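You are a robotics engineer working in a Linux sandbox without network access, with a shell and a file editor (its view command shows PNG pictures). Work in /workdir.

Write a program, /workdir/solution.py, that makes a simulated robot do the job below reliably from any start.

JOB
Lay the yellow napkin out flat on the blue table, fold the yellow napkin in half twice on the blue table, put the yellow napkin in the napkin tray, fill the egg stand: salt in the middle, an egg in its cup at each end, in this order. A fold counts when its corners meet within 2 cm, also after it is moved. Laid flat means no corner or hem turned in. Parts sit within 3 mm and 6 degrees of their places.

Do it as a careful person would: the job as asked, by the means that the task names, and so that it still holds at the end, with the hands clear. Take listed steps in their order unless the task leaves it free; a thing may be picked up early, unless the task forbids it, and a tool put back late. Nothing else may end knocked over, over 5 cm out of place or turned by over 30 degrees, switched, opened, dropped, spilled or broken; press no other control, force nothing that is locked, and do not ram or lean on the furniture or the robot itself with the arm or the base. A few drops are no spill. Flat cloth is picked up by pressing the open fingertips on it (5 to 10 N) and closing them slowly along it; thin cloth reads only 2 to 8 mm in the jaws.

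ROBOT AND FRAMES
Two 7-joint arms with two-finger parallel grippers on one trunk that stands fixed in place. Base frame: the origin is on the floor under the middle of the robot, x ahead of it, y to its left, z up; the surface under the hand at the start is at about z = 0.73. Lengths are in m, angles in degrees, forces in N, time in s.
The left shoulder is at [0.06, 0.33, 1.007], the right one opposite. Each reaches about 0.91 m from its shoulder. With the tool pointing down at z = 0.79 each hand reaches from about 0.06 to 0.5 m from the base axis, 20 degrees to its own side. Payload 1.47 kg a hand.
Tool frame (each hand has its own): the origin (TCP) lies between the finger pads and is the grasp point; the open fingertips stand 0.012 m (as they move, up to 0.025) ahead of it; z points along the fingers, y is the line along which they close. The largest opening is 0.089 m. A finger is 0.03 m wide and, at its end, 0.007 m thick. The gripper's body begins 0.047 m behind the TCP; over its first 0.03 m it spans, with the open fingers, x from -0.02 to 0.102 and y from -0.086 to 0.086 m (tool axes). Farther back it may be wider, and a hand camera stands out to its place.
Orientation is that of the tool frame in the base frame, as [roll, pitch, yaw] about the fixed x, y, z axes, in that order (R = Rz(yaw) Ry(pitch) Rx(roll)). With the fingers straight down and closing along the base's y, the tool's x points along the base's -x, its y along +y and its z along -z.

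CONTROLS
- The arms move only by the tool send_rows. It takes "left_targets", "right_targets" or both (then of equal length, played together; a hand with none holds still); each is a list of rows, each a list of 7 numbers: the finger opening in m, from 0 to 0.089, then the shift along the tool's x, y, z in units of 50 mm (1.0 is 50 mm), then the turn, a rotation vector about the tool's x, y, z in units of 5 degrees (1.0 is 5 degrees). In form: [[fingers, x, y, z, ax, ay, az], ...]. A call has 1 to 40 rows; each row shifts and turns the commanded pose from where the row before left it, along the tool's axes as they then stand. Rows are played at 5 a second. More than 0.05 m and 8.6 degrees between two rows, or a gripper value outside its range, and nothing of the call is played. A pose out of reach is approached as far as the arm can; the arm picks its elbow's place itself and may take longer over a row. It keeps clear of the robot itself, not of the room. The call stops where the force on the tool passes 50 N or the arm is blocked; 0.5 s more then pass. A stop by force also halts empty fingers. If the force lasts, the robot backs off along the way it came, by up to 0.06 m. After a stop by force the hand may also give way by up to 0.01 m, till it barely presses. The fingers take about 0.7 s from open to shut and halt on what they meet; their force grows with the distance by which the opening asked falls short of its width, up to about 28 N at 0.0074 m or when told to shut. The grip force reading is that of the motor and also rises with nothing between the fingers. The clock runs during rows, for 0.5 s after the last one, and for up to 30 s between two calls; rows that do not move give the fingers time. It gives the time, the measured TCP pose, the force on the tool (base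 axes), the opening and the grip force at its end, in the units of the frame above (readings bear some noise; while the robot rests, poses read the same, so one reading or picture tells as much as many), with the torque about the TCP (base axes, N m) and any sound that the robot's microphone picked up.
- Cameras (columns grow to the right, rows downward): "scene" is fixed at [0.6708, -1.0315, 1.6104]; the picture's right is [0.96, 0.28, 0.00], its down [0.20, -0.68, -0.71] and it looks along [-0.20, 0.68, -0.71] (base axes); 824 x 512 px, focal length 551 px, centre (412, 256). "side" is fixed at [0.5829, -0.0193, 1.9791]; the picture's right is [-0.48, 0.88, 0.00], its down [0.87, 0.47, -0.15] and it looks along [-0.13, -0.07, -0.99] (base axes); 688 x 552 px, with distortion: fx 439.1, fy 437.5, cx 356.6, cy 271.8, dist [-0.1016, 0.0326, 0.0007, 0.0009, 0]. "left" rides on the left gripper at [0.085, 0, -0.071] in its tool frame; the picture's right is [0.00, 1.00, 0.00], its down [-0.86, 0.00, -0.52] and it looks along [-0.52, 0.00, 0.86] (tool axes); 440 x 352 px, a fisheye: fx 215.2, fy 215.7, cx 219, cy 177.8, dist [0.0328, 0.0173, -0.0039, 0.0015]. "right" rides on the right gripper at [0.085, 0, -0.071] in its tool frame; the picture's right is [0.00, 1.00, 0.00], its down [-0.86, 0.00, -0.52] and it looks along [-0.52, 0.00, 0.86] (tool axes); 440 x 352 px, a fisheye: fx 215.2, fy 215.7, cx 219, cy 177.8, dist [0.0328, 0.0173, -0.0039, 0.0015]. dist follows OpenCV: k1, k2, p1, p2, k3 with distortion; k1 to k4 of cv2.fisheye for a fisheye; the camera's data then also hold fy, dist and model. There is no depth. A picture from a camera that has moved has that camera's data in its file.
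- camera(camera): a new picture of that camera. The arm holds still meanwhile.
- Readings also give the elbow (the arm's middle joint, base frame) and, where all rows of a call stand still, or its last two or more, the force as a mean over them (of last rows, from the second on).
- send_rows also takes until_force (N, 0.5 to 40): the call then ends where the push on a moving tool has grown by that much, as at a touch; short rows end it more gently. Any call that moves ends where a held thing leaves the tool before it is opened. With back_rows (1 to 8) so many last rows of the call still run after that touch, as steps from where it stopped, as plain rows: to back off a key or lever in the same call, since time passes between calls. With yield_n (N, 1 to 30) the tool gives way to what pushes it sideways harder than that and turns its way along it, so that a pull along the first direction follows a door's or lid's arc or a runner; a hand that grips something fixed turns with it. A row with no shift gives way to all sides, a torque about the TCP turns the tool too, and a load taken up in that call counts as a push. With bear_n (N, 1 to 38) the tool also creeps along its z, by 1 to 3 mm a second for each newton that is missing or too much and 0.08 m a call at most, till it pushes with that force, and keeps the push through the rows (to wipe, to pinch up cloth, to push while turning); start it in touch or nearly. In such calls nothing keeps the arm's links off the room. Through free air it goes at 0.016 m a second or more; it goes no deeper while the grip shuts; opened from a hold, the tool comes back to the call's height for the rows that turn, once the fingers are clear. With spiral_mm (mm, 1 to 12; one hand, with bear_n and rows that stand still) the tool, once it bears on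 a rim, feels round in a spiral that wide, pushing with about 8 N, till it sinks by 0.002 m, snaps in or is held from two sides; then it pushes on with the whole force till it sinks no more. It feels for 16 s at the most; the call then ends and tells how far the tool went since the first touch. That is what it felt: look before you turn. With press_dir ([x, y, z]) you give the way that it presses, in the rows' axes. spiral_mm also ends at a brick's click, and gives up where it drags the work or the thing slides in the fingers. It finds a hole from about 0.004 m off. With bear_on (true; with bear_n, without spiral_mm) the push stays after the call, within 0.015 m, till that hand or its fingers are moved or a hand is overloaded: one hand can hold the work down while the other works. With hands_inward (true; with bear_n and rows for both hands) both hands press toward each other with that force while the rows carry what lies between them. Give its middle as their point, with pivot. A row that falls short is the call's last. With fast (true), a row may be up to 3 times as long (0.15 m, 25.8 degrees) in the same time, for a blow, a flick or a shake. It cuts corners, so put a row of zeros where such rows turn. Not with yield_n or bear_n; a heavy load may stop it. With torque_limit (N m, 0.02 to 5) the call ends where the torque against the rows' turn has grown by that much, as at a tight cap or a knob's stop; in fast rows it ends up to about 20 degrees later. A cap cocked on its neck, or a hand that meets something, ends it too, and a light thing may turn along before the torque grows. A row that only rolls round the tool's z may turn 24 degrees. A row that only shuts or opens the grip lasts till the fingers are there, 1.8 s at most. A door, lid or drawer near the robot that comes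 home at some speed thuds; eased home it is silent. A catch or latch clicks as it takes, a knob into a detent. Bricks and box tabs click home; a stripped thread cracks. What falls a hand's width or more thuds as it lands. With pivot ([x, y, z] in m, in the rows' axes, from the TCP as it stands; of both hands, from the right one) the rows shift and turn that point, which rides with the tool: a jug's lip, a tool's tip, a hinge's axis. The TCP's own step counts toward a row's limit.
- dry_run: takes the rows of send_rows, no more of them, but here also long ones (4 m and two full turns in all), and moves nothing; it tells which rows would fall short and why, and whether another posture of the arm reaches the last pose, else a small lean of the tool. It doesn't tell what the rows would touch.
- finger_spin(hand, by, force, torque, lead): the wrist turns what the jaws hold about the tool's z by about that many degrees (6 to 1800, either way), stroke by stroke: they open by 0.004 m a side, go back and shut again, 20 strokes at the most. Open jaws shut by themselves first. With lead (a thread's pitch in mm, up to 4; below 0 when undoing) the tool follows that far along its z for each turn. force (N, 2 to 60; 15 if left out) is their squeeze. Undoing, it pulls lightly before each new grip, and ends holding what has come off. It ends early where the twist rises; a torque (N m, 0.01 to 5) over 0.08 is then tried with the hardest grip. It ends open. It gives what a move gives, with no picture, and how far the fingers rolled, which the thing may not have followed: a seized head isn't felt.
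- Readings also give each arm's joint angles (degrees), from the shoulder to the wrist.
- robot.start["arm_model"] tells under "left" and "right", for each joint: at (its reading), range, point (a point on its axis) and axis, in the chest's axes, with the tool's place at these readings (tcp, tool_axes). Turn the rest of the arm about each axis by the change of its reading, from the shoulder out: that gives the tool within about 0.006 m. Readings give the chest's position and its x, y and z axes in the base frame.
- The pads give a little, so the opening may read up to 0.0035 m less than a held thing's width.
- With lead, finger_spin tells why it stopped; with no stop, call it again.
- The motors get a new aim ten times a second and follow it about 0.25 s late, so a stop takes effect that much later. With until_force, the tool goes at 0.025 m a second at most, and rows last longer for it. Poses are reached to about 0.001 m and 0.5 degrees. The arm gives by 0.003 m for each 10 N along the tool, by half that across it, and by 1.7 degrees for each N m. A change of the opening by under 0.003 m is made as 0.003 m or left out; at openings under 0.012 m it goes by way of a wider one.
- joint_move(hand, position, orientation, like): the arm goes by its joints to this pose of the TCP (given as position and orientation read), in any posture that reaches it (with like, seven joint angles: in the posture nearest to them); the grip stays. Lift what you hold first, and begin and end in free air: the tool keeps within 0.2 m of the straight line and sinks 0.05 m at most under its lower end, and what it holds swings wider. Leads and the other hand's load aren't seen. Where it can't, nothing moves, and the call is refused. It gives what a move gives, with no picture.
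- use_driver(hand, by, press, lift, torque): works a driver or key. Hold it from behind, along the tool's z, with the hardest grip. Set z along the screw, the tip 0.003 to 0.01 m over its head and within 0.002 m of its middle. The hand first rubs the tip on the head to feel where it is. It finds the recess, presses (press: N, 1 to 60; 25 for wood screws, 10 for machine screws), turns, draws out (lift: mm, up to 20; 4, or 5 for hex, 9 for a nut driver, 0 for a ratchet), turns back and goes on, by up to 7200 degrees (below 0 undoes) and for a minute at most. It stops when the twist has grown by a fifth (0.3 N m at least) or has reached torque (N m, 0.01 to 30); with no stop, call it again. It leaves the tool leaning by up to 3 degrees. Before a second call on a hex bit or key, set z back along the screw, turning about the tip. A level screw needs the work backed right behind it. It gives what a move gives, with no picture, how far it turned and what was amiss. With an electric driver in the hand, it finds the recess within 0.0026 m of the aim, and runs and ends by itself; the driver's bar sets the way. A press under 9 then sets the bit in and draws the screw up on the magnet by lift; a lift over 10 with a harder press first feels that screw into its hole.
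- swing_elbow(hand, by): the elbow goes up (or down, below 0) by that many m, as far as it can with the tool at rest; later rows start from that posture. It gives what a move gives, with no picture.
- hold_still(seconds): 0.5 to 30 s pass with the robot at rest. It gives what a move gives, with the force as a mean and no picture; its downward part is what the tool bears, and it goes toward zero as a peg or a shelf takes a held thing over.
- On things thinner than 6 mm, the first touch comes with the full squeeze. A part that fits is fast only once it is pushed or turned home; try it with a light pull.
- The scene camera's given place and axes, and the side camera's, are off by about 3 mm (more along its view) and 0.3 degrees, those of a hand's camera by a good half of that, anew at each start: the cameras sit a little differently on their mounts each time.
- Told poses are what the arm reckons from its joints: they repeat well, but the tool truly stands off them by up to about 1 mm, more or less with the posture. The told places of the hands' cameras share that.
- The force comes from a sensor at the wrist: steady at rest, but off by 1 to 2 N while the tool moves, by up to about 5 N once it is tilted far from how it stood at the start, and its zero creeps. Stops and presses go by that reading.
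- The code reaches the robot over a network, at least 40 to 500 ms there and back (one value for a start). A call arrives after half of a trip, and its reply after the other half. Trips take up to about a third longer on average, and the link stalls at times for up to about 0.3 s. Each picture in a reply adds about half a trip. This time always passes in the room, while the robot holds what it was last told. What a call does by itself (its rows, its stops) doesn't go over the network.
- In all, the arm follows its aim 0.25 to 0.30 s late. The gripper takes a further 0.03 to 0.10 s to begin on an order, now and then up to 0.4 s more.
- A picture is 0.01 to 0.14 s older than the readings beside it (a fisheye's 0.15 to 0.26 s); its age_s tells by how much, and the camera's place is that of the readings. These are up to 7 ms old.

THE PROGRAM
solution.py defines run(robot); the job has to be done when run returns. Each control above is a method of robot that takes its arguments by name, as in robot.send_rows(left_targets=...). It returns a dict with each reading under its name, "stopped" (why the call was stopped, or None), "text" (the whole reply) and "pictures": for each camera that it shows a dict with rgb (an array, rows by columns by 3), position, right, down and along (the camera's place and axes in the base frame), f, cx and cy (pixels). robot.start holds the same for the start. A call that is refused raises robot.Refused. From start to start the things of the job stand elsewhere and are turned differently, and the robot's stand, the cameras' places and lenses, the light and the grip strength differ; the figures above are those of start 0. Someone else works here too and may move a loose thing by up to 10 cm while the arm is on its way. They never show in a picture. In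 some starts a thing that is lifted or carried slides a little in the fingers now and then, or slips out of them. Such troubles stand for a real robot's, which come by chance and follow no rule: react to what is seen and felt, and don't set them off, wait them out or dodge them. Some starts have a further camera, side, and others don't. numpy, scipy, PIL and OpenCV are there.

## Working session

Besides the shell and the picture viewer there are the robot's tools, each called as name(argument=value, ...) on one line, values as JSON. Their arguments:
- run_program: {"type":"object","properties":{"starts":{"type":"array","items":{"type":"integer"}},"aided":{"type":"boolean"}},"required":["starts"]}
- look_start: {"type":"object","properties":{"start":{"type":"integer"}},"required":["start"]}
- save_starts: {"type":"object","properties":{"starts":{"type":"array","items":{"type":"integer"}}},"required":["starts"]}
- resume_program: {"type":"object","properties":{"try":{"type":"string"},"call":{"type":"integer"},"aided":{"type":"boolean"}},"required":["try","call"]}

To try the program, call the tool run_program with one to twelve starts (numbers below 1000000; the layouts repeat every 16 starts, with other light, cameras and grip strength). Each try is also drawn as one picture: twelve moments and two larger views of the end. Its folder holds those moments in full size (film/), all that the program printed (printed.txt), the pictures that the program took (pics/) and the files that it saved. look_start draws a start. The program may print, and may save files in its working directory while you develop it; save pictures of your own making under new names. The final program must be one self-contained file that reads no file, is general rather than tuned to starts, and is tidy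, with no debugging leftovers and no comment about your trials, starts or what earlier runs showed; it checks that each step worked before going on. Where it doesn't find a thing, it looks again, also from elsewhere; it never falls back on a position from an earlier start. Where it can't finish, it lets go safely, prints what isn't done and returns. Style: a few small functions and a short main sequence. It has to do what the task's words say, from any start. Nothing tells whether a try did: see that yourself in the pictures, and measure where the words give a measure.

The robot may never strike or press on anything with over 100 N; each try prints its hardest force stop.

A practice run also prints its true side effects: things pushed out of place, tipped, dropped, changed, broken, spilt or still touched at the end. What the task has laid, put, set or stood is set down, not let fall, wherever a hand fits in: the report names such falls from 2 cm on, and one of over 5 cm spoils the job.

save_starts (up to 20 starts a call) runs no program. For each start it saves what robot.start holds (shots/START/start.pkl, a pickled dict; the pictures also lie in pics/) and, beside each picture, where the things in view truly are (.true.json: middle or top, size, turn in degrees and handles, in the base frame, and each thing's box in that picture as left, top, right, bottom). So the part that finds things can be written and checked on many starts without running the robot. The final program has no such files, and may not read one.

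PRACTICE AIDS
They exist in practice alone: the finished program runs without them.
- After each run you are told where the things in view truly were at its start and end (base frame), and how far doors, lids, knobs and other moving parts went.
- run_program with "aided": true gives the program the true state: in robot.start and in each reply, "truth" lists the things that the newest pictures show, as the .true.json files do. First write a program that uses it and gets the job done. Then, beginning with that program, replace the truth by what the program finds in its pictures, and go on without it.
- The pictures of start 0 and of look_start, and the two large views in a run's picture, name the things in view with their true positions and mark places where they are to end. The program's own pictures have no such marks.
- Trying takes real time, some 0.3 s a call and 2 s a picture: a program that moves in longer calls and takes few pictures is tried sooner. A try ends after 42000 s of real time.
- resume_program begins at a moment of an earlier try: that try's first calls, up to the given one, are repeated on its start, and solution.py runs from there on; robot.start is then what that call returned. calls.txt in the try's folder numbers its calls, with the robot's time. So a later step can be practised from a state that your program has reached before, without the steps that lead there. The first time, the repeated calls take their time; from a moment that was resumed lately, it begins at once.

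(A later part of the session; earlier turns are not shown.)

```bash
cd /workdir && ls && wc -l src/*
```

```text
bak
build.sh
dev
exp
mont.py
pics
plot_layouts.py
runs
shots
solution.py
src
start0
v
x.sh
    51 src/a_head.py
   133 src/b_arms.py
   101 src/c_vision.py
   215 src/d_things.py
   364 src/e_place.py
   176 src/f_napkin.py
   294 src/g_cloth.py
   430 src/h_fold.py
   152 src/y_debug.py
    40 src/z_main.py
  1956 total
```

```bash
cd /workdir && cat src/a_head.py src/b_arms.py
```

```text
"""Lays out, folds and stows the napkin, then fills the egg stand."""
import collections
import contextlib
import itertools

import cv2
import numpy as np
from scipy import ndimage, optimize, spatial, stats
from scipy.spatial.transform import Rotation

HANDS = ('left', 'right')
SIDE = {'left': 1, 'right': -1}
TABLE = 0.73
OPEN = 0.089
TIPS = 0.026            # from the TCP to the tips of nearly shut fingers
CLOTH = 0.33            # the napkin's side
UP = np.array([0.0, 0.0, 1.0])


class Failed(Exception):
    """A step that cannot be finished."""


def unit(v):
    return np.asarray(v, float) / max(np.linalg.norm(v), 1e-9)


def heading(degrees):
    return np.array([np.cos(np.radians(degrees)), np.sin(np.radians(degrees))])


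def bearing(v):
    return np.degrees(np.arctan2(v[1], v[0]))


def wrapped(degrees):
    return (degrees + 180) % 360 - 180


def at(xy, z):
    return np.array([xy[0], xy[1], z])


def best(choices):
    """The (merit, choice) pair with the most merit."""
    return max(choices, key=lambda pair: pair[0])


def turn(axis, degrees):
    return Rotation.from_rotvec(unit(axis) * np.radians(degrees)).as_matrix()


# ---------------------------------------------------------------- arms

def down(yaw):
    """Fingers down; at yaw 0 they close along y and the camera is on the robot's side."""
    return turn(UP, yaw) @ np.diag([-1.0, 1.0, -1.0])


def from_shoulder(hand, p):
    return np.asarray(p) - [0.06, 0.33 * SIDE[hand], 1.007]


def in_reach(hand, p, axes):
    pointing = axes[..., 2]
    v = from_shoulder(hand, p) - 0.247 * pointing
    return np.hypot((v * pointing).sum(-1), np.linalg.norm(np.cross(v, pointing), axis=-1) - 0.076) < 0.622


def reaching(hand, p, yaw):
    """Fingers down, and leaning outward no more than the reach demands."""
    v = from_shoulder(hand, p)
    choices = Rotation.from_rotvec(np.outer(np.radians(range(0, 80, 2)), unit([v[1], -v[0], 0]))).as_matrix() @ down(yaw)
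    return choices[np.argmax(np.r_[in_reach(hand, p, choices)[:-1], True])]


def wrist_allows(hand, xy, yaw):
    """Whether the wrist's last joint keeps off its ends with the hand at this place and yaw."""
    return abs(SIDE[hand] * (yaw - bearing(from_shoulder(hand, at(xy, 0)))) - 180) < 173


def pack(hand, p, axes, opening):
    """A pose as numbers to interpolate: position, lean (a rotation vector), the wrist's yaw, opening."""
    axis = np.cross(-UP, axes[:, 2])
    lean = unit(axis) * np.arctan2(np.linalg.norm(axis), -axes[2, 2])
    yaw = bearing(-(Rotation.from_rotvec(-lean).as_matrix() @ axes)[:, 0])
    return np.r_[p, lean, np.radians(SIDE[hand] * ((SIDE[hand] * yaw + 20) % 360 - 20)), opening]


def unpack(v):
    return v[:3], Rotation.from_rotvec(v[3:6]).as_matrix() @ down(np.degrees(v[6])), v[7]


def hand_points(p, axes, opening):
    """Points on the fingers, body and camera of a hand in this pose."""
    fingers = [(x, side * (opening / 2 + out), z) for x in (-0.015, 0, 0.015) for side in (-1, 1)
               for out, z in ((0.007, TIPS), (0.015, 0), (0.03, -0.025), (0.042, -0.047))]
    body = [(x, y, z) for x in (-0.035, 0, 0.035) for y in np.linspace(-0.06, 0.06, 5) for z in (-0.085, -0.115)]
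    camera = [(x, y, z) for x, z in ((0.07, -0.06), (0.102, -0.047), (0.11, -0.085)) for y in (-0.025, 0, 0.025)]
    return p + np.array(fingers + body + camera) @ axes.T


class Arms:
    """Moves the hands along straight lines in the base frame and keeps the last readings."""

    def __init__(self, robot):
        self.robot = robot
        self.state = dict(robot.start)
        self.grip = {h: min(OPEN, self.state[h + '_width']) for h in HANDS}
        self.lens_offset = {h: np.zeros(3) for h in HANDS}
        self.hue = {}

    def position(self, hand):
        return np.array(self.state[hand + '_position'], float)

    def axes(self, hand):
        return Rotation.from_euler('xyz', self.state[hand + '_orientation'], degrees=True).as_matrix()

    def width(self, hand):
        return self.state[hand + '_width']

    def picture(self, hand):
        self.state.update(self.robot.camera(camera=hand))
        pic = self.state['pictures'][hand]
        return dict(pic, position=pic['position'] + self.axes(hand) @ self.lens_offset[hand],
                    hue=self.hue.setdefault(hand, table_hue(pic)))

    def rows(self, legs, step, swing):
        now = {h: (self.position(h), self.axes(h), self.grip[h]) for h in HANDS if any(h in leg for leg in legs)}
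        rows = {h: [] for h in now}
        for leg in legs:
            goal = {h: tuple(old if new is None else new for old, new in
                             itertools.zip_longest(now[h], leg.get(h, ()))) for h in now}
            ends = {h: (pack(h, *now[h]), pack(h, *goal[h])) for h in now}
            count = max([leg.get('rows', 1)] + [int(np.ceil(max(
                np.linalg.norm((b - a)[:3]) / leg.get('step', step),
                np.degrees(np.hypot(np.linalg.norm((b - a)[3:6]) * 1.3, (b - a)[6] * 1.05)) / swing))) for a, b in ends.values()])
            for h, (a, b) in ends.items():
                for p, axes, opening in map(unpack, np.linspace(a, b, count + 1)[1:]):
                    last_p, last_axes, _ = now[h]
                    twist = Rotation.from_matrix(last_axes.T @ axes).as_rotvec(degrees=True)
                    rows[h].append(np.r_[np.clip(opening, 0, OPEN), last_axes.T @ (p - last_p) / 0.05, twist / 5].tolist())
                    now[h] = (p, axes, opening)
        return rows, {h: pose[0] for h, pose in now.items()}

    def move(self, *legs, step=0.048, **options):
        """Each leg maps hands to (position, axes, opening); None keeps a value. Returns what cut the move short."""
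        rows, goals = self.rows(legs, step, 22 if options.get('fast') else 8)
        for i in range(0, len(next(iter(rows.values()))), 40):
            part = {h: r[i:i + 40] for h, r in rows.items()}
            self.state.update(self.robot.send_rows(**{h + '_targets': r for h, r in part.items()}, **options))
            if self.state['stopped']:
                log('STOP', self.state['stopped'])
                return self.state['stopped']
            self.grip.update({h: r[-1][0] for h, r in part.items()})
        if any(np.linalg.norm(self.position(h) - goal) > 0.015 for h, goal in goals.items()):
            log('SHORT', {h: np.round(self.position(h) - goal, 3).tolist() for h, goal in goals.items()}, repr([l for l in self.state['text'].split('\n') if 'short' in l]))
            return 'out of reach'

    def travel(self, *legs):
        """A quick move through free air that comes to rest after each leg."""
        return self.move(*(part for leg in legs for part in (leg, {})), {}, step=0.09, fast=True)

    def can(self, *legs):
        rows, _ = self.rows(legs, 0.09, 22)
        text = self.robot.dry_run(**{h + '_targets': r[:40] for h, r in rows.items()})['text']
        if 'fall short' in text:
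            log('CANNOT', text)
        return 'fall short' not in text

    def settle(self, poses):
        """Takes empty hands to these poses high over the table, by the joints if an arm has wound itself up."""
        self.travel(poses)
        for hand in [*poses] * 2:
            p, axes, _ = poses[hand]
            inward = -SIDE[hand] * bearing(from_shoulder(hand, p))
            like = [inward, 0, 0, 110, 0, 70, inward - 180 + SIDE[hand] * np.degrees(pack(hand, p, axes, 0)[6])]
            strain = np.abs(np.subtract(self.state[hand + '_joint angles'], like))[[0, 2, 3, 6]].max()
            if strain > 85 or np.linalg.norm(self.position(hand) - p) > 0.015:
                log('WOUND', hand, np.round(self.state[hand + '_joint angles']), np.round(like), self.position(hand) - p)
                with contextlib.suppress(self.robot.Refused):
                    angles = Rotation.from_matrix(axes).as_euler('xyz', degrees=True)
                    self.state.update(self.robot.joint_move(hand=hand, position=list(p), orientation=list(angles), like=like))
                    log('UNWOUND', hand, np.round(self.state[hand + '_joint angles']))
```

```bash
cd /workdir && cat src/h_fold.py
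```

```text
# ---------------------------------------------------------------- sliding and folding

QUARTER = (CLOTH / 2 + 0.005,) * 2
OVERHANG = 0.029                        # of the napkin's end beyond the table's edge, to be taken by its faces
SAG = 0.008                             # slack that keeps the hands from pulling against each other
DEPTHS = np.array([0.036, 0.021])       # of the left and right fingertips under that end


def swept(corners, goal, spin, bow=np.zeros(2)):
    """The places that these points pass as their middle goes to the goal, bowing aside, and they turn about it."""
    middle = corners.mean(0)
    return np.array([middle + share * (goal - middle) + np.sin(np.pi * share) * bow + (corners - middle) @ turn(UP, share * spin)[:2, :2].T
                     for share in np.linspace(0, 1, 7)])


def room_along(table, stages):
    return table.room(np.concatenate([resample(stage, 60) for stage in stages])).min()


def push(arms, table, spots, yaws, opening, floor=0.0):
    """Presses on the napkin and takes it along, each hand through its spots and yaws; False if the arms cannot."""
    def pose(stage, height):
        return {h: tips_at(xy[stage], height, reaching(h, at(xy[stage], TABLE + TIPS + height), yaws[h][stage]), opening) for h, xy in spots.items()}
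    path = [pose(stage, floor) for stage in range(7)]
    if not all(is_clear(table, leg) for leg in path) or not arms.can(pose(0, 0.12), *path[::2]):
        return False
    if arms.travel(pose(0, 0.12)) or not bear_down(arms, path[0], 4):
        return False
    sunk = {h: UP * (arms.position(h)[2] - path[0][h][0][2]) for h in spots}
    arms.move(*({h: (p + sunk[h], axes) for h, (p, axes, _) in leg.items()} for leg in path[1:]), step=0.015, bear_n=4)
    arms.move({'step': 0.015, **{h: (arms.position(h) + UP * 0.03,) for h in spots}}, {h: (arms.position(h) + UP * 0.11,) for h in spots})
    truth(arms, 'slid')
    return True


def slide(arms, table, outline, way, centre, spins):
    """Brings the napkin to this centre with both hands and turns it by one of the spins; gives that spin."""
    corners = outline.facing(-way)
    shift = (centre - corners.mean(0)) @ way
    for spin in spins:
        goal = centre + (max(0, table.front + 0.02 - swept(corners, centre, spin)[-1, :, 0].min()), 0)
        routes = [swept(corners, goal, spin, bow) for bow in sorted(np.mgrid[-0.09:0.04:0.03, -0.04:0.05:0.02].reshape(2, -1).T, key=np.linalg.norm)]
        stages = max(routes, key=lambda route: min(0.012, room_along(table, route), route[..., 0].min() - table.front))
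        depths = (0.6, 0.4) if spin < -30 else (0.7 if shift > 0 else 0.2,) * 2
        spots = {h: np.array([(1 - depth) * side, (1 - depth) * (1 - side), depth * (1 - side), depth * side]) @ stages
                 for h, depth, side in zip(HANDS, depths, (0.88, 0.12))}
        log('SLIDE', spin, goal - corners.mean(0))
        if push(arms, table, spots, {h: 180 * SIDE[h] + spin * np.linspace(-0.5, 0.5, 7) for h in HANDS}, 0.012):
            return spin
    raise Failed('there is no room to slide the napkin')


def choose_lane(table, patch, width, yaws):
    """The point on the table's front edge and the yaw from which a strip of this width has the most room."""
    def merit(lane):
        y, yaw = lane
        strip = box((table.front, y) + 0.12 * heading(yaw), (0.24, width), yaw)
        return min(0.025, table.room(resample(strip, 80)).min()) - 0.05 * abs(y - patch.centre[1]) - 0.0003 * abs(yaw)
    y, yaw = max(itertools.product(patch.centre[1] + np.linspace(-0.05, 0.05, 21), yaws), key=merit)
    return np.array([table.front, y]), yaw


class Hem(Bar):
    """Two pinches, with the cameras outward, near the ends of one hem."""
    hang, trail = CLOTH - HEM_BITE, 0.234

    def __init__(self, grips, inset):
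        super().__init__(grips)
        self.insets = np.array([inset, inset])

    def landing(self, lower, yaw):
        """Poses that let the held corners down on these two and leave them."""
        return self.laying(lower.mean(0) + 0.018 * heading(yaw) - 0.0015 * heading(yaw + 90), yaw, -heading(yaw), ((0.02, 0.017),), LOOSEN, 0.013)


class Clamps:
    """Both hands, pointing down and inward from the sides, with the napkin's overhanging end between their pads."""
    hands, yaw, hang, trail, insets = HANDS, 0.0, 0.32, 0.214, DEPTHS + 0.005

    def __init__(self, front, sides, pitches):
        tips = sides - DEPTHS * (1, -1)
        self.front, self.pitches = front, dict(zip(HANDS, pitches))
        self.middle, self.span = np.array([front - 0.02, tips.mean()]), tips[0] - tips[1] - 0.02

    def hand_pose(self, hand, middle, height, yaw, opening, out):
        """A hand with the tip of its lower pad so high and so far out; it leans back when it is high in front of the table."""
        lean = 40 * ramp(self.front - middle[0], -0.04, 0.03) * ramp(height, 0.05, 0.15)
        pitch = self.pitches[hand] - 10 * (hand == 'left' and out < 0.06) * ramp(height, -0.012, 0.006)
        axes = turn(UP, yaw) @ turn((0, 1, 0), lean) @ turn((SIDE[hand], 0, 0), pitch - 90) @ down(180)
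        tip = at(middle + SIDE[hand] * (self.span / 2 + out) * heading(yaw + 90), TABLE + height)
        return tip - (TIPS - 0.014 * (opening / OPEN) ** 3) * axes[:, 2] + SIDE[hand] * opening / 2 * axes[:, 1], axes, opening

    def pose(self, middle, height, yaw, opening=0.0, out=0.0):
        return {h: self.hand_pose(h, middle, height, yaw, opening, out) for h in HANDS}

    def taking(self):
        """Poses that bring the lower fingers down beside the end, one after the other in under it, and shut the upper ones on it."""
        above, beside, rising = (0.02, 0.09, 0.06, 0.05), (-0.005, 0.02, 0.055, 0.05), (-0.005, -0.008, 0.01, 0.045)
        stages = {'left': (above, beside, (-0.005, -0.044, 0.06, 0.08), (-0.005, -0.044, 0.018, 0.085), rising, rising),
                  'right': (above, beside, (-0.005, -0.026, 0.04, 0.056), (-0.005, -0.026, 0.04, 0.056), (-0.005, -0.026, 0.015, 0.056), rising)}
        legs = [[self.hand_pose(h, self.middle + (ahead, 0), height, 0, opening, out) for ahead, height, out, opening in stages[h]] for h in HANDS]
        return [dict(zip(HANDS, leg)) for leg in zip(*legs)] + [self.pose(self.middle, 0.007, 0, opening) for opening in (0.035, 0)]

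    def landing(self, lower, yaw):
        """Poses that let the held corners down on these two, going by the open side, and leave them."""
        end = lower[0] - (self.span / 2 + 0.041) * heading(yaw + 90) + 0.006 * heading(yaw)
        stages = (0.04, 0.03, 0, 0), (0.015, 0.018, 0, 0), (0, 0.016, 0, 0), (0, 0.016, 0.02, 0), (0, 0.018, 0.02, 0.03), (0, 0.035, 0.02, 0.052), (0, 0.12, 0.02, 0.052)
        return [self.pose(end + ahead * heading(yaw), height, yaw, opening, out) for ahead, height, opening, out in stages]


def doubling(bar, edge, yaw, out):
    """Where the free end comes to lie, and the poses that hang it so far out over the table's edge, drag it there and turn back."""
    way, skew = heading(yaw), bar.span / 2 * abs(np.sin(np.radians(yaw)))
    end, start = edge + (0.03 + skew) * way, edge - (out + skew) * way
    forth = [(start, bar.hang + 0.01), (start, 0.18 if out > 0 else bar.hang), (end + 0.02 * way, 0.15 if out > 0 else bar.hang - 0.04)]
    back = [(end + ahead * way, height) for ahead, height in ((bar.trail, 0.13), (0.165, 0.125), (0.12, 0.1), (0.08, 0.068))]
    return end, [bar.pose(xy, height, yaw) for xy, height in forth + back]


def lower_corners(bar, end, yaw):
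    return end + np.outer((bar.span / 2 + bar.insets) * (1, -1), heading(yaw + 90))


def near_corners(arms, table, expected, way):
    """Both near corners, each seen by the hand beside it; one that is not seen is placed by the other."""
    seen = [near_corner(arms, table, h, xy, way) for h, xy in zip(HANDS, expected)]
    log('corners', *seen, 'expected', np.array(expected))
    shifts = [xy - place for xy, place in zip(seen, expected) if xy is not None]
    return expected + np.array(shifts) if shifts else None


def double(arms, table, bar, over, edge, yaw, out):
    """Hangs the napkin from the bar, lays its lower half down and the upper half back on it, corner on corner."""
    start = doubling(bar, edge, yaw, out)[1][0]
    arms.move(*lifting(bar, over, edge, yaw, bar.hang)[:-1], start, step=0.04)
    truth(arms, 'hung')
    log('hung', *(arms.state[h + '_force'] for h in HANDS))
    if isinstance(bar, Hem):
        stretch(arms, bar, np.mean([p + TIPS * axes[:, 2] for p, axes, _ in start.values()], 0)[:2], bar.hang + 0.01, yaw, bar.span + 0.025)
    end, legs = doubling(bar, edge, yaw, out)
    arms.move(*legs, {'rows': 2}, step=0.035)
    lower = near_corners(arms, table, lower_corners(bar, end, yaw), heading(yaw))
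    truth(arms, 'look')
    lower = lower_corners(bar, end, yaw) if lower is None else lower
    lay(arms, bar.landing(lower, np.clip(bearing(lower[0] - lower[1]) - 90, yaw - 8, yaw + 8)))
    truth(arms, 'released')
    shot(arms, 'left', 'afterleft'), shot(arms, 'right', 'afterright')


def hem_between(table, corners, inset):
    """The pinches for the hem between these two corners, the left one first; None if the hands have no room there."""
    along = unit(corners[1] - corners[0])
    sites = [Site(0, xy + SIDE[h] * inset * along, normal(along), 1.0, 1.0) for h, xy in zip(HANDS, corners)]
    grips = [grip for h, site in zip(HANDS, sites) for _, grip in grips_at(table, h, site, HEM_BITE) if abs(grip.yaw) > 200]
    return Hem(grips, inset) if len(grips) == 2 else None


def plan_first_fold(arms, table, outline, corners, edge, yaw):
    """The pinches and the distance in front of the table with which the arms can fold from this hem; None if they cannot."""
    for inset, out in itertools.product((0.018, 0.025), (0.04, 0.02, -0.02)):
        bar = hem_between(table, corners, inset)
        if bar:
            end, legs = doubling(bar, edge, yaw, out)
            if bar.can(arms, table, lifting(bar, outline.middle, edge, yaw, bar.hang) + legs + bar.landing(lower_corners(bar, end, yaw), yaw)):
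                return bar, out


def fold_first(arms, table, patch, outline):
    """Folds the flat napkin in half, with its crease on the far side, or else slides it to where the hands get at its near hem."""
    corners, lane = outline.facing(-patch.away), choose_lane(table, patch, CLOTH, range(-12, 13, 4))
    plan = plan_first_fold(arms, table, outline, corners, *lane)
    if not plan or not approach(arms, patch, plan[0]):
        skew = wrapped(bearing(corners[0] + corners[3] - corners[1] - corners[2]) - 90 - patch.yaw)
        slide(arms, table, outline, patch.away, patch.point(0.01, 0), [-skew, 0])
        return
    bar, out = plan
    seen = near_corners(arms, table, corners[:2], heading(bar.yaw))
    if seen is not None and np.abs(seen - corners[:2]).max() < 0.03:
        bar = hem_between(table, seen, bar.insets[0]) or bar
        mark(outline, bar)
        log('FOLD out', out, 'lane', *lane, 'span', bar.span)
        truth(arms, 'before')
        if not pinch(arms, bar):
            double(arms, table, bar, outline.middle, *lane, out)


def front_edge(view, rough):
    """The x of the table's front edge, from a view whose camera stood behind it; the blue's blur reaches a little beyond it."""
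    near = np.abs(view.xy[:, 0, 0] - rough) < 0.02
    blue = np.exp(view.light - view.yellow)[near]
    bare = (np.abs(view.red + view.yellow)[near][-6:].max(0) < 0.16) & (blue[-6:].min(0) > 0.6)
    if near.sum() < 35 or bare.sum() < 100:
        return rough
    return view.xy[near, 0, 0][ndimage.gaussian_filter1d(np.diff(blue[:, bare].mean(1)), 1.5).argmax()] + 0.0035


def straightened(outline):
    """The corners of the half-folded napkin, the near left one first, as they would be if its near end did not droop."""
    corners = outline.facing(-heading(0))
    return np.r_[corners[:1:-1] - (CLOTH + 0.004) * unit(corners[2:].sum(0) - corners[:2].sum(0)), corners[2:]]


def overhang(arms, table, patch, corners):
    """Slides the half-folded napkin square to the table's front edge, till its near end hangs over."""
    edge, _ = choose_lane(table, patch, CLOTH - 0.03, [0])
    spin = 90 - bearing(corners[0] + corners[3] - corners[1] - corners[2])
    turned = swept(corners, corners.mean(0), spin)[-1]
    stages = swept(corners, corners.mean(0) + edge - (OVERHANG + turned[0, 0], turned[:2, 1].mean()), spin)
    log('OVERHANG', spin, edge, stages[0])
    for depth in (0.28, 0.45):
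        spots = {h: np.array([(1 - depth) * side, (1 - depth) * (1 - side), depth * (1 - side), depth * side]) @ stages for h, side in zip(HANDS, (0.88, 0.12))}
        if push(arms, table, spots, {h: 270 * SIDE[h] + spin * np.linspace(-0.5, 0.5, 7) for h in HANDS}, 0.012):
            return
    raise Failed("there is no room to slide the napkin over the table's edge")


def plan_second_fold(arms, table, sides):
    """The flattest clamps, and the distance in front of the table, with which the arms can fold between these sides."""
    for pitches, out in itertools.product(((48, 55), (55, 55), (55, 62), (62, 66)), (0.045, 0.03)):
        bar = Clamps(table.front, sides, pitches)
        end, legs = doubling(bar, bar.middle + (0.02, 0), 0, out)
        legs = bar.taking() + legs + bar.landing(lower_corners(bar, end, 0), 0)[2::3]
        if all(is_clear(table, {h: leg[h]}) for leg in legs for h in HANDS) and arms.can(*legs):
            return bar, out
    raise Failed("there is no room to take the napkin at the table's edge")


def fold_second(arms, table, patch, outline):
    """Folds the half-folded napkin, whose crease is on the right, again, or else slides it to where its end can be taken."""
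    corners = straightened(outline)
    log('over', table.front - corners[:2, 0])
    if (np.abs(table.front - OVERHANG - corners[:2, 0]) > (0.007, 0.012)).any():
        return overhang(arms, table, patch, corners)
    across = outline.rim[np.abs(outline.rim[:, 0] - table.front - 0.015) < 0.01, 1]
    bar, out = plan_second_fold(arms, table, np.array([across.max() - 0.002, across.min() + 0.002]))
    log('FOLD out', out, bar.pitches, bar.middle, 'span', bar.span)
    above, beside, below, under, *rising, raised, shut = bar.taking()
    truth(arms, 'before')
    stopped = arms.travel(above) or not is_unmoved(arms, 'left', outline, corners[0] + (0.06, 0))
    stopped = stopped or arms.move(beside) or arms.move(below, under, step=0.006, until_force=15)
    log('under', *(arms.state[h + '_force'] for h in HANDS))
    stopped = stopped or arms.move(*rising, raised, {**shut, 'rows': 6}, {'rows': 1}, step=0.008)
    truth(arms, 'shut')
    log('shut', *(arms.state[h + '_force'] for h in HANDS))
    if stopped or len(holding(arms, HANDS)) < 2:
        arms.move(*[raised] * (not stopped), beside, above, step=0.02)
    else:
        bar.span -= SAG
        arms.move(bar.pose(bar.middle + (0.008, 0), 0.045, 0), step=0.015)
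        log('lift', *(arms.state[h + '_force'] for h in HANDS))
        peek(arms, HANDS, 'lift')
        double(arms, table, bar, bar.middle + (0.08, 0), bar.middle + (0.02, 0), 0, out)


def fold_in_half(arms, table, patch, outline, fold, folds):
    """Works at a fold till the napkin's outline is no longer that of so many folds; gives its outline then."""
    for attempt in range(5):
        table.front = front_edge(outline.view, table.front)
        fold(arms, table, patch, outline)
        outline = view_napkin(arms, table, patch.centre)
        if outline.misfit(folds) > 0.03:
            break
    return outline


def fold_twice(arms, table, patch, outline):
    """Folds the flat napkin toward the robot, turns its crease to the right and folds it again; gives its outline then."""
    outline = fold_in_half(arms, table, patch, outline, fold_first, 0)
    log('HALF', outline.misfit(1), outline.sides, outline.blunt)
    if outline.misfit(1) > 0.015:
        return outline
    slide(arms, table, outline, patch.away, patch.centre, (-85, -75, -60))
    return fold_in_half(arms, table, patch, view_napkin(arms, table, patch.centre), fold_second, 1)


def shake_out(arms, table, patch, outline):
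    """Opens a badly folded napkin by lifting its top layer alone, which a light pinch inside the near left corner takes."""
    for attempt in range(3):
        corner = outline.nearest(outline.middle + (-0.3, 0.3))
        inside = corner + 0.04 * unit(outline.middle - corner)
        sites = [Site(0, inside - 0.015 * way, way, 0.0, 0.0) for way in CIRCLE[::15]]
        choices = [(-cost, Bar([grip], patch.yaw), False) for site in sites for cost, grip in grips_at(table, 'left', site, 0.026)]
        spread(arms, table, patch, outline, *choose_bar(arms, table, patch, outline, choices, False), force=4)
        outline = view_napkin(arms, table, patch.centre)
        log('UNFOLD', outline.misfit(1), outline.misfit(2))
        if min(outline.misfit(1), outline.misfit(2)) > 0.035:
            break
    return outline


def fold_napkin(arms, table, patch):
    """Lays the napkin flat and folds it twice, anew if the folds are not true; gives its outline."""
    outline = view_napkin(arms, table, patch.centre)
    for slack in (0.013, 0.016, 0.02, 0.03):
        if min(outline.misfit(1), outline.misfit(2)) < 0.035 and slack > 0.013:
            outline = shake_out(arms, table, patch, outline)
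        outline = fold_twice(arms, table, patch, lay_flat(arms, table, patch, outline))
        log('QUARTER', outline.misfit(2), outline.sides, outline.blunt)
        inspect(arms, outline)
        slack = 0.03 if arms.state['time'] > 420 else slack  # debug
        if outline.misfit(2) < slack:
            return outline
        if slack == 0.03: break  # debug
    raise Failed('the napkin is not folded neatly')


# ---------------------------------------------------------------- stowing

TRAY_FLOOR = 0.233
TOW_BITE = 0.04
TRAIL = 0.135           # from the towing fingers to the part of the napkin that drags


def nudge(arms, table, outline, yaw, goal, spin, floor=0.0):
    """Slides and turns the folded napkin, whose closed corner points along this yaw, with the right hand alone."""
    middle = outline.corners.mean(0)
    spots = swept(middle + np.outer((-0.015, 0.015), heading(yaw)), goal, spin)[:, 0]
    yaws = (yaw + spin / 2 + 90) % 180 - 270 + spin * np.linspace(-0.5, 0.5, 7)
    log('NUDGE', goal - middle, spin)
    NUDGED[:] = goal, yaw + spin  # debug
    return push(arms, table, {'right': spots}, {'right': yaws}, 0.055, floor)


def closed_corner(outline, yaw):
    """The folded napkin's corner that points about along this yaw, and the yaw of its diagonal."""
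    corners = outline.corners
    corner = corners[np.argmax(corners @ heading(yaw))]
    return corner, yaw + wrapped(bearing(corner - corners.mean(0)) - yaw)


def entries(tray):
    """The yaws at which the napkin may be towed into the tray, each with its cost."""
    return [(wrapped(tray.yaw + 45 + 90 * k) + askew, abs(askew) * 2) for k in range(4) for askew in range(-18, 19, 6)]


def line_up(arms, table, outline, yaw):
    """Slides the folded napkin to where a nearly straight tow leads into the tray; gives its yaw there."""
    tray, middle, choices = table.one('tray'), outline.corners.mean(0), []
    for (entry, cost), bend, distance in itertools.product(entries(tray), range(-40, 41, 10), (0.3, 0.33, 0.36)):
        goal, spin = tray.xy - distance * heading(entry + bend * 0.6), wrapped(entry + bend - yaw)
        cost += abs(bend) + 0.1 * abs(spin) + 50 * np.linalg.norm(goal - middle) + 500 * max(0, goal[0] - 0.62)
        choices.append((cost, goal, spin))

    def has_room(choice):
        _, goal, spin = choice
        stages = swept(box(middle, QUARTER, yaw + 45), goal, spin)
        return stages[-1, :, 0].min() > table.front + 0.01 and table.room(goal + 0.12 * heading(yaw + spin)) > 0.025 and room_along(table, stages[1:]) > 0.005
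    for cost, goal, spin in itertools.islice(filter(has_room, sorted(choices, key=lambda choice: choice[0])), 8):
        log('LINE', cost, goal)
        if nudge(arms, table, outline, yaw, goal, spin):
            return yaw + spin
    return yaw


def towing(start, yaw, end, entry):
    """The fingers' places and the napkin's yaws as it is towed on a smooth curve from the start to the end."""
    t, a, b = np.linspace(0, 1, 21)[:, None], start - TRAIL * heading(yaw), end - TRAIL * heading(entry)
    third = np.linalg.norm(b - a) / 3
    trail = (1 - t) ** 3 * a + 3 * t * (1 - t) * ((1 - t) * (a + third * heading(yaw)) + t * (b - third * heading(entry))) + t ** 3 * b
    yaws = yaw + wrapped(bearing(np.gradient(trail, axis=0, edge_order=2).T) - yaw)
    return trail + TRAIL * heading(yaws).T, yaws


def tow(arms, table, patch, outline, yaw):
    """Raises the folded napkin by the corner from which all its layers hang and tows it over the tray's rim; gives its yaw then."""
    (corner, yaw), tray = closed_corner(outline, yaw), table.one('tray')
    site, choices = Site(0, outline.nearest(corner), -heading(yaw), 1.0, 1.0), []
    for entry, cost in entries(tray):
        path, yaws = towing(site.xy + TOW_BITE * site.inward, yaw, tray.xy + (0.126 - TOW_BITE) * heading(entry), entry)
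        choices += [(cost + np.abs(np.diff(yaws)).sum(), path, yaws, Bar([grip], yaw)) for _, grip in grips_at(table, 'right', site, TOW_BITE)]
    for cost, path, yaws, bar in sorted(choices, key=lambda choice: choice[0])[:16]:
        gone = np.r_[0, np.cumsum(np.linalg.norm(np.diff(path, axis=0), axis=1))]
        heights = np.minimum(0.09, np.minimum(0.03 + 1.5 * gone, 0.013 + 0.9 * (gone[-1] - gone)))
        legs = [bar.pose(*stage) for stage in zip(path[1:-1], heights[1:], yaws[1:])] + bar.laying(path[-1], yaws[-1], heading(yaws[-1]), (), LOOSEN, 0.008)
        if all(map(bar.can_turn, yaws, path)) and bar.can(arms, table, legs[:-5:2] + legs[-5:]):
            mark(outline, bar)
            log('STOW', 'tray', tray.xy, tray.yaw, 'cost', cost, 'yaws', yaws[0], yaws[-1], 'final', wrapped(yaws[-1] - tray.yaw) % 90)
            if not (approach(arms, patch, bar) and is_unmoved(arms, 'right', outline, bar.middle)) or pinch(arms, bar):
                return yaw
            truth(arms, 'lifted')
            arms.move(*legs[:-6], step=0.025)
            lay(arms, legs[-6:])
            truth(arms, 'stowed')
            return yaws[-1]
    raise Failed('there is no room to tow the napkin into the tray')


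def find_tray(arms, table, outline):
    """The tray: looked for anew while it is bare, and fitted by its rim in the napkin's view once the napkin covers it."""
    tray = table.one('tray')
    if tray.gap(outline.rim).min() > 0:
        table.survey(arms, {'right': ['tray']})
    else:
        vars(tray).update(vars(refine(outline.view, likeness(outline.view, 'tray') * table.on_top(outline.view.xy), tray)[1]))
    return table.one('tray')


def square_up(arms, table, outline, yaw, over):
    """Slides the folded napkin's open corner into the tray's corner and so far beyond, where the rim evens its layers."""
    tray, middle = table.one('tray'), outline.corners.mean(0)
    spin = 45 - (yaw - tray.yaw) % 90
    sides = heading(yaw + np.array([-45, 45]))
    rim = (outline.rim - middle) @ sides
    reach = -rim[(rim < -0.045).all(1)].min(0)
    log('SQUARE', over, spin, reach, TRAY_FLOOR / 2 + (middle - tray.xy) @ heading(yaw + spin + np.array([-45, 45])) - reach)
    return nudge(arms, table, outline, yaw, tray.xy - heading(yaw + spin + np.array([-45, 45])) @ (TRAY_FLOOR / 2 + over - reach), spin, 0.006)


def stow(arms, table, patch, outline):
    """Puts the folded napkin in the tray and sees that it lies within the rim."""
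    yaw, lined_up = -45, False
    for attempt in range(7):
        tray, yaw = find_tray(arms, table, outline), closed_corner(outline, yaw)[1]
        out = tray.gap(outline.rim).max()
        log('IN TRAY', out, 'yaw', yaw, (yaw - tray.yaw) % 90, outline.middle - tray.xy)
        if out < (-0.009 if attempt < 4 else 0):
            in_tray(arms, yaw)
            square_up(arms, table, outline, yaw, 0.008)
            deeper(arms, table, yaw)
            return
        if out < 0.05:
            nudge(arms, table, outline, yaw, tray.xy, 45 - (yaw - tray.yaw) % 90, 0.006)
        elif lined_up or tray.gap(outline.rim).min() < 0:
            yaw = tow(arms, table, patch, outline, yaw)
        else:
            yaw, lined_up = line_up(arms, table, outline, yaw), True
        outline = view_napkin(arms, table, arms.position('right')[:2], TABLE + 0.01)
    raise Failed('the napkin is not in the tray')
```

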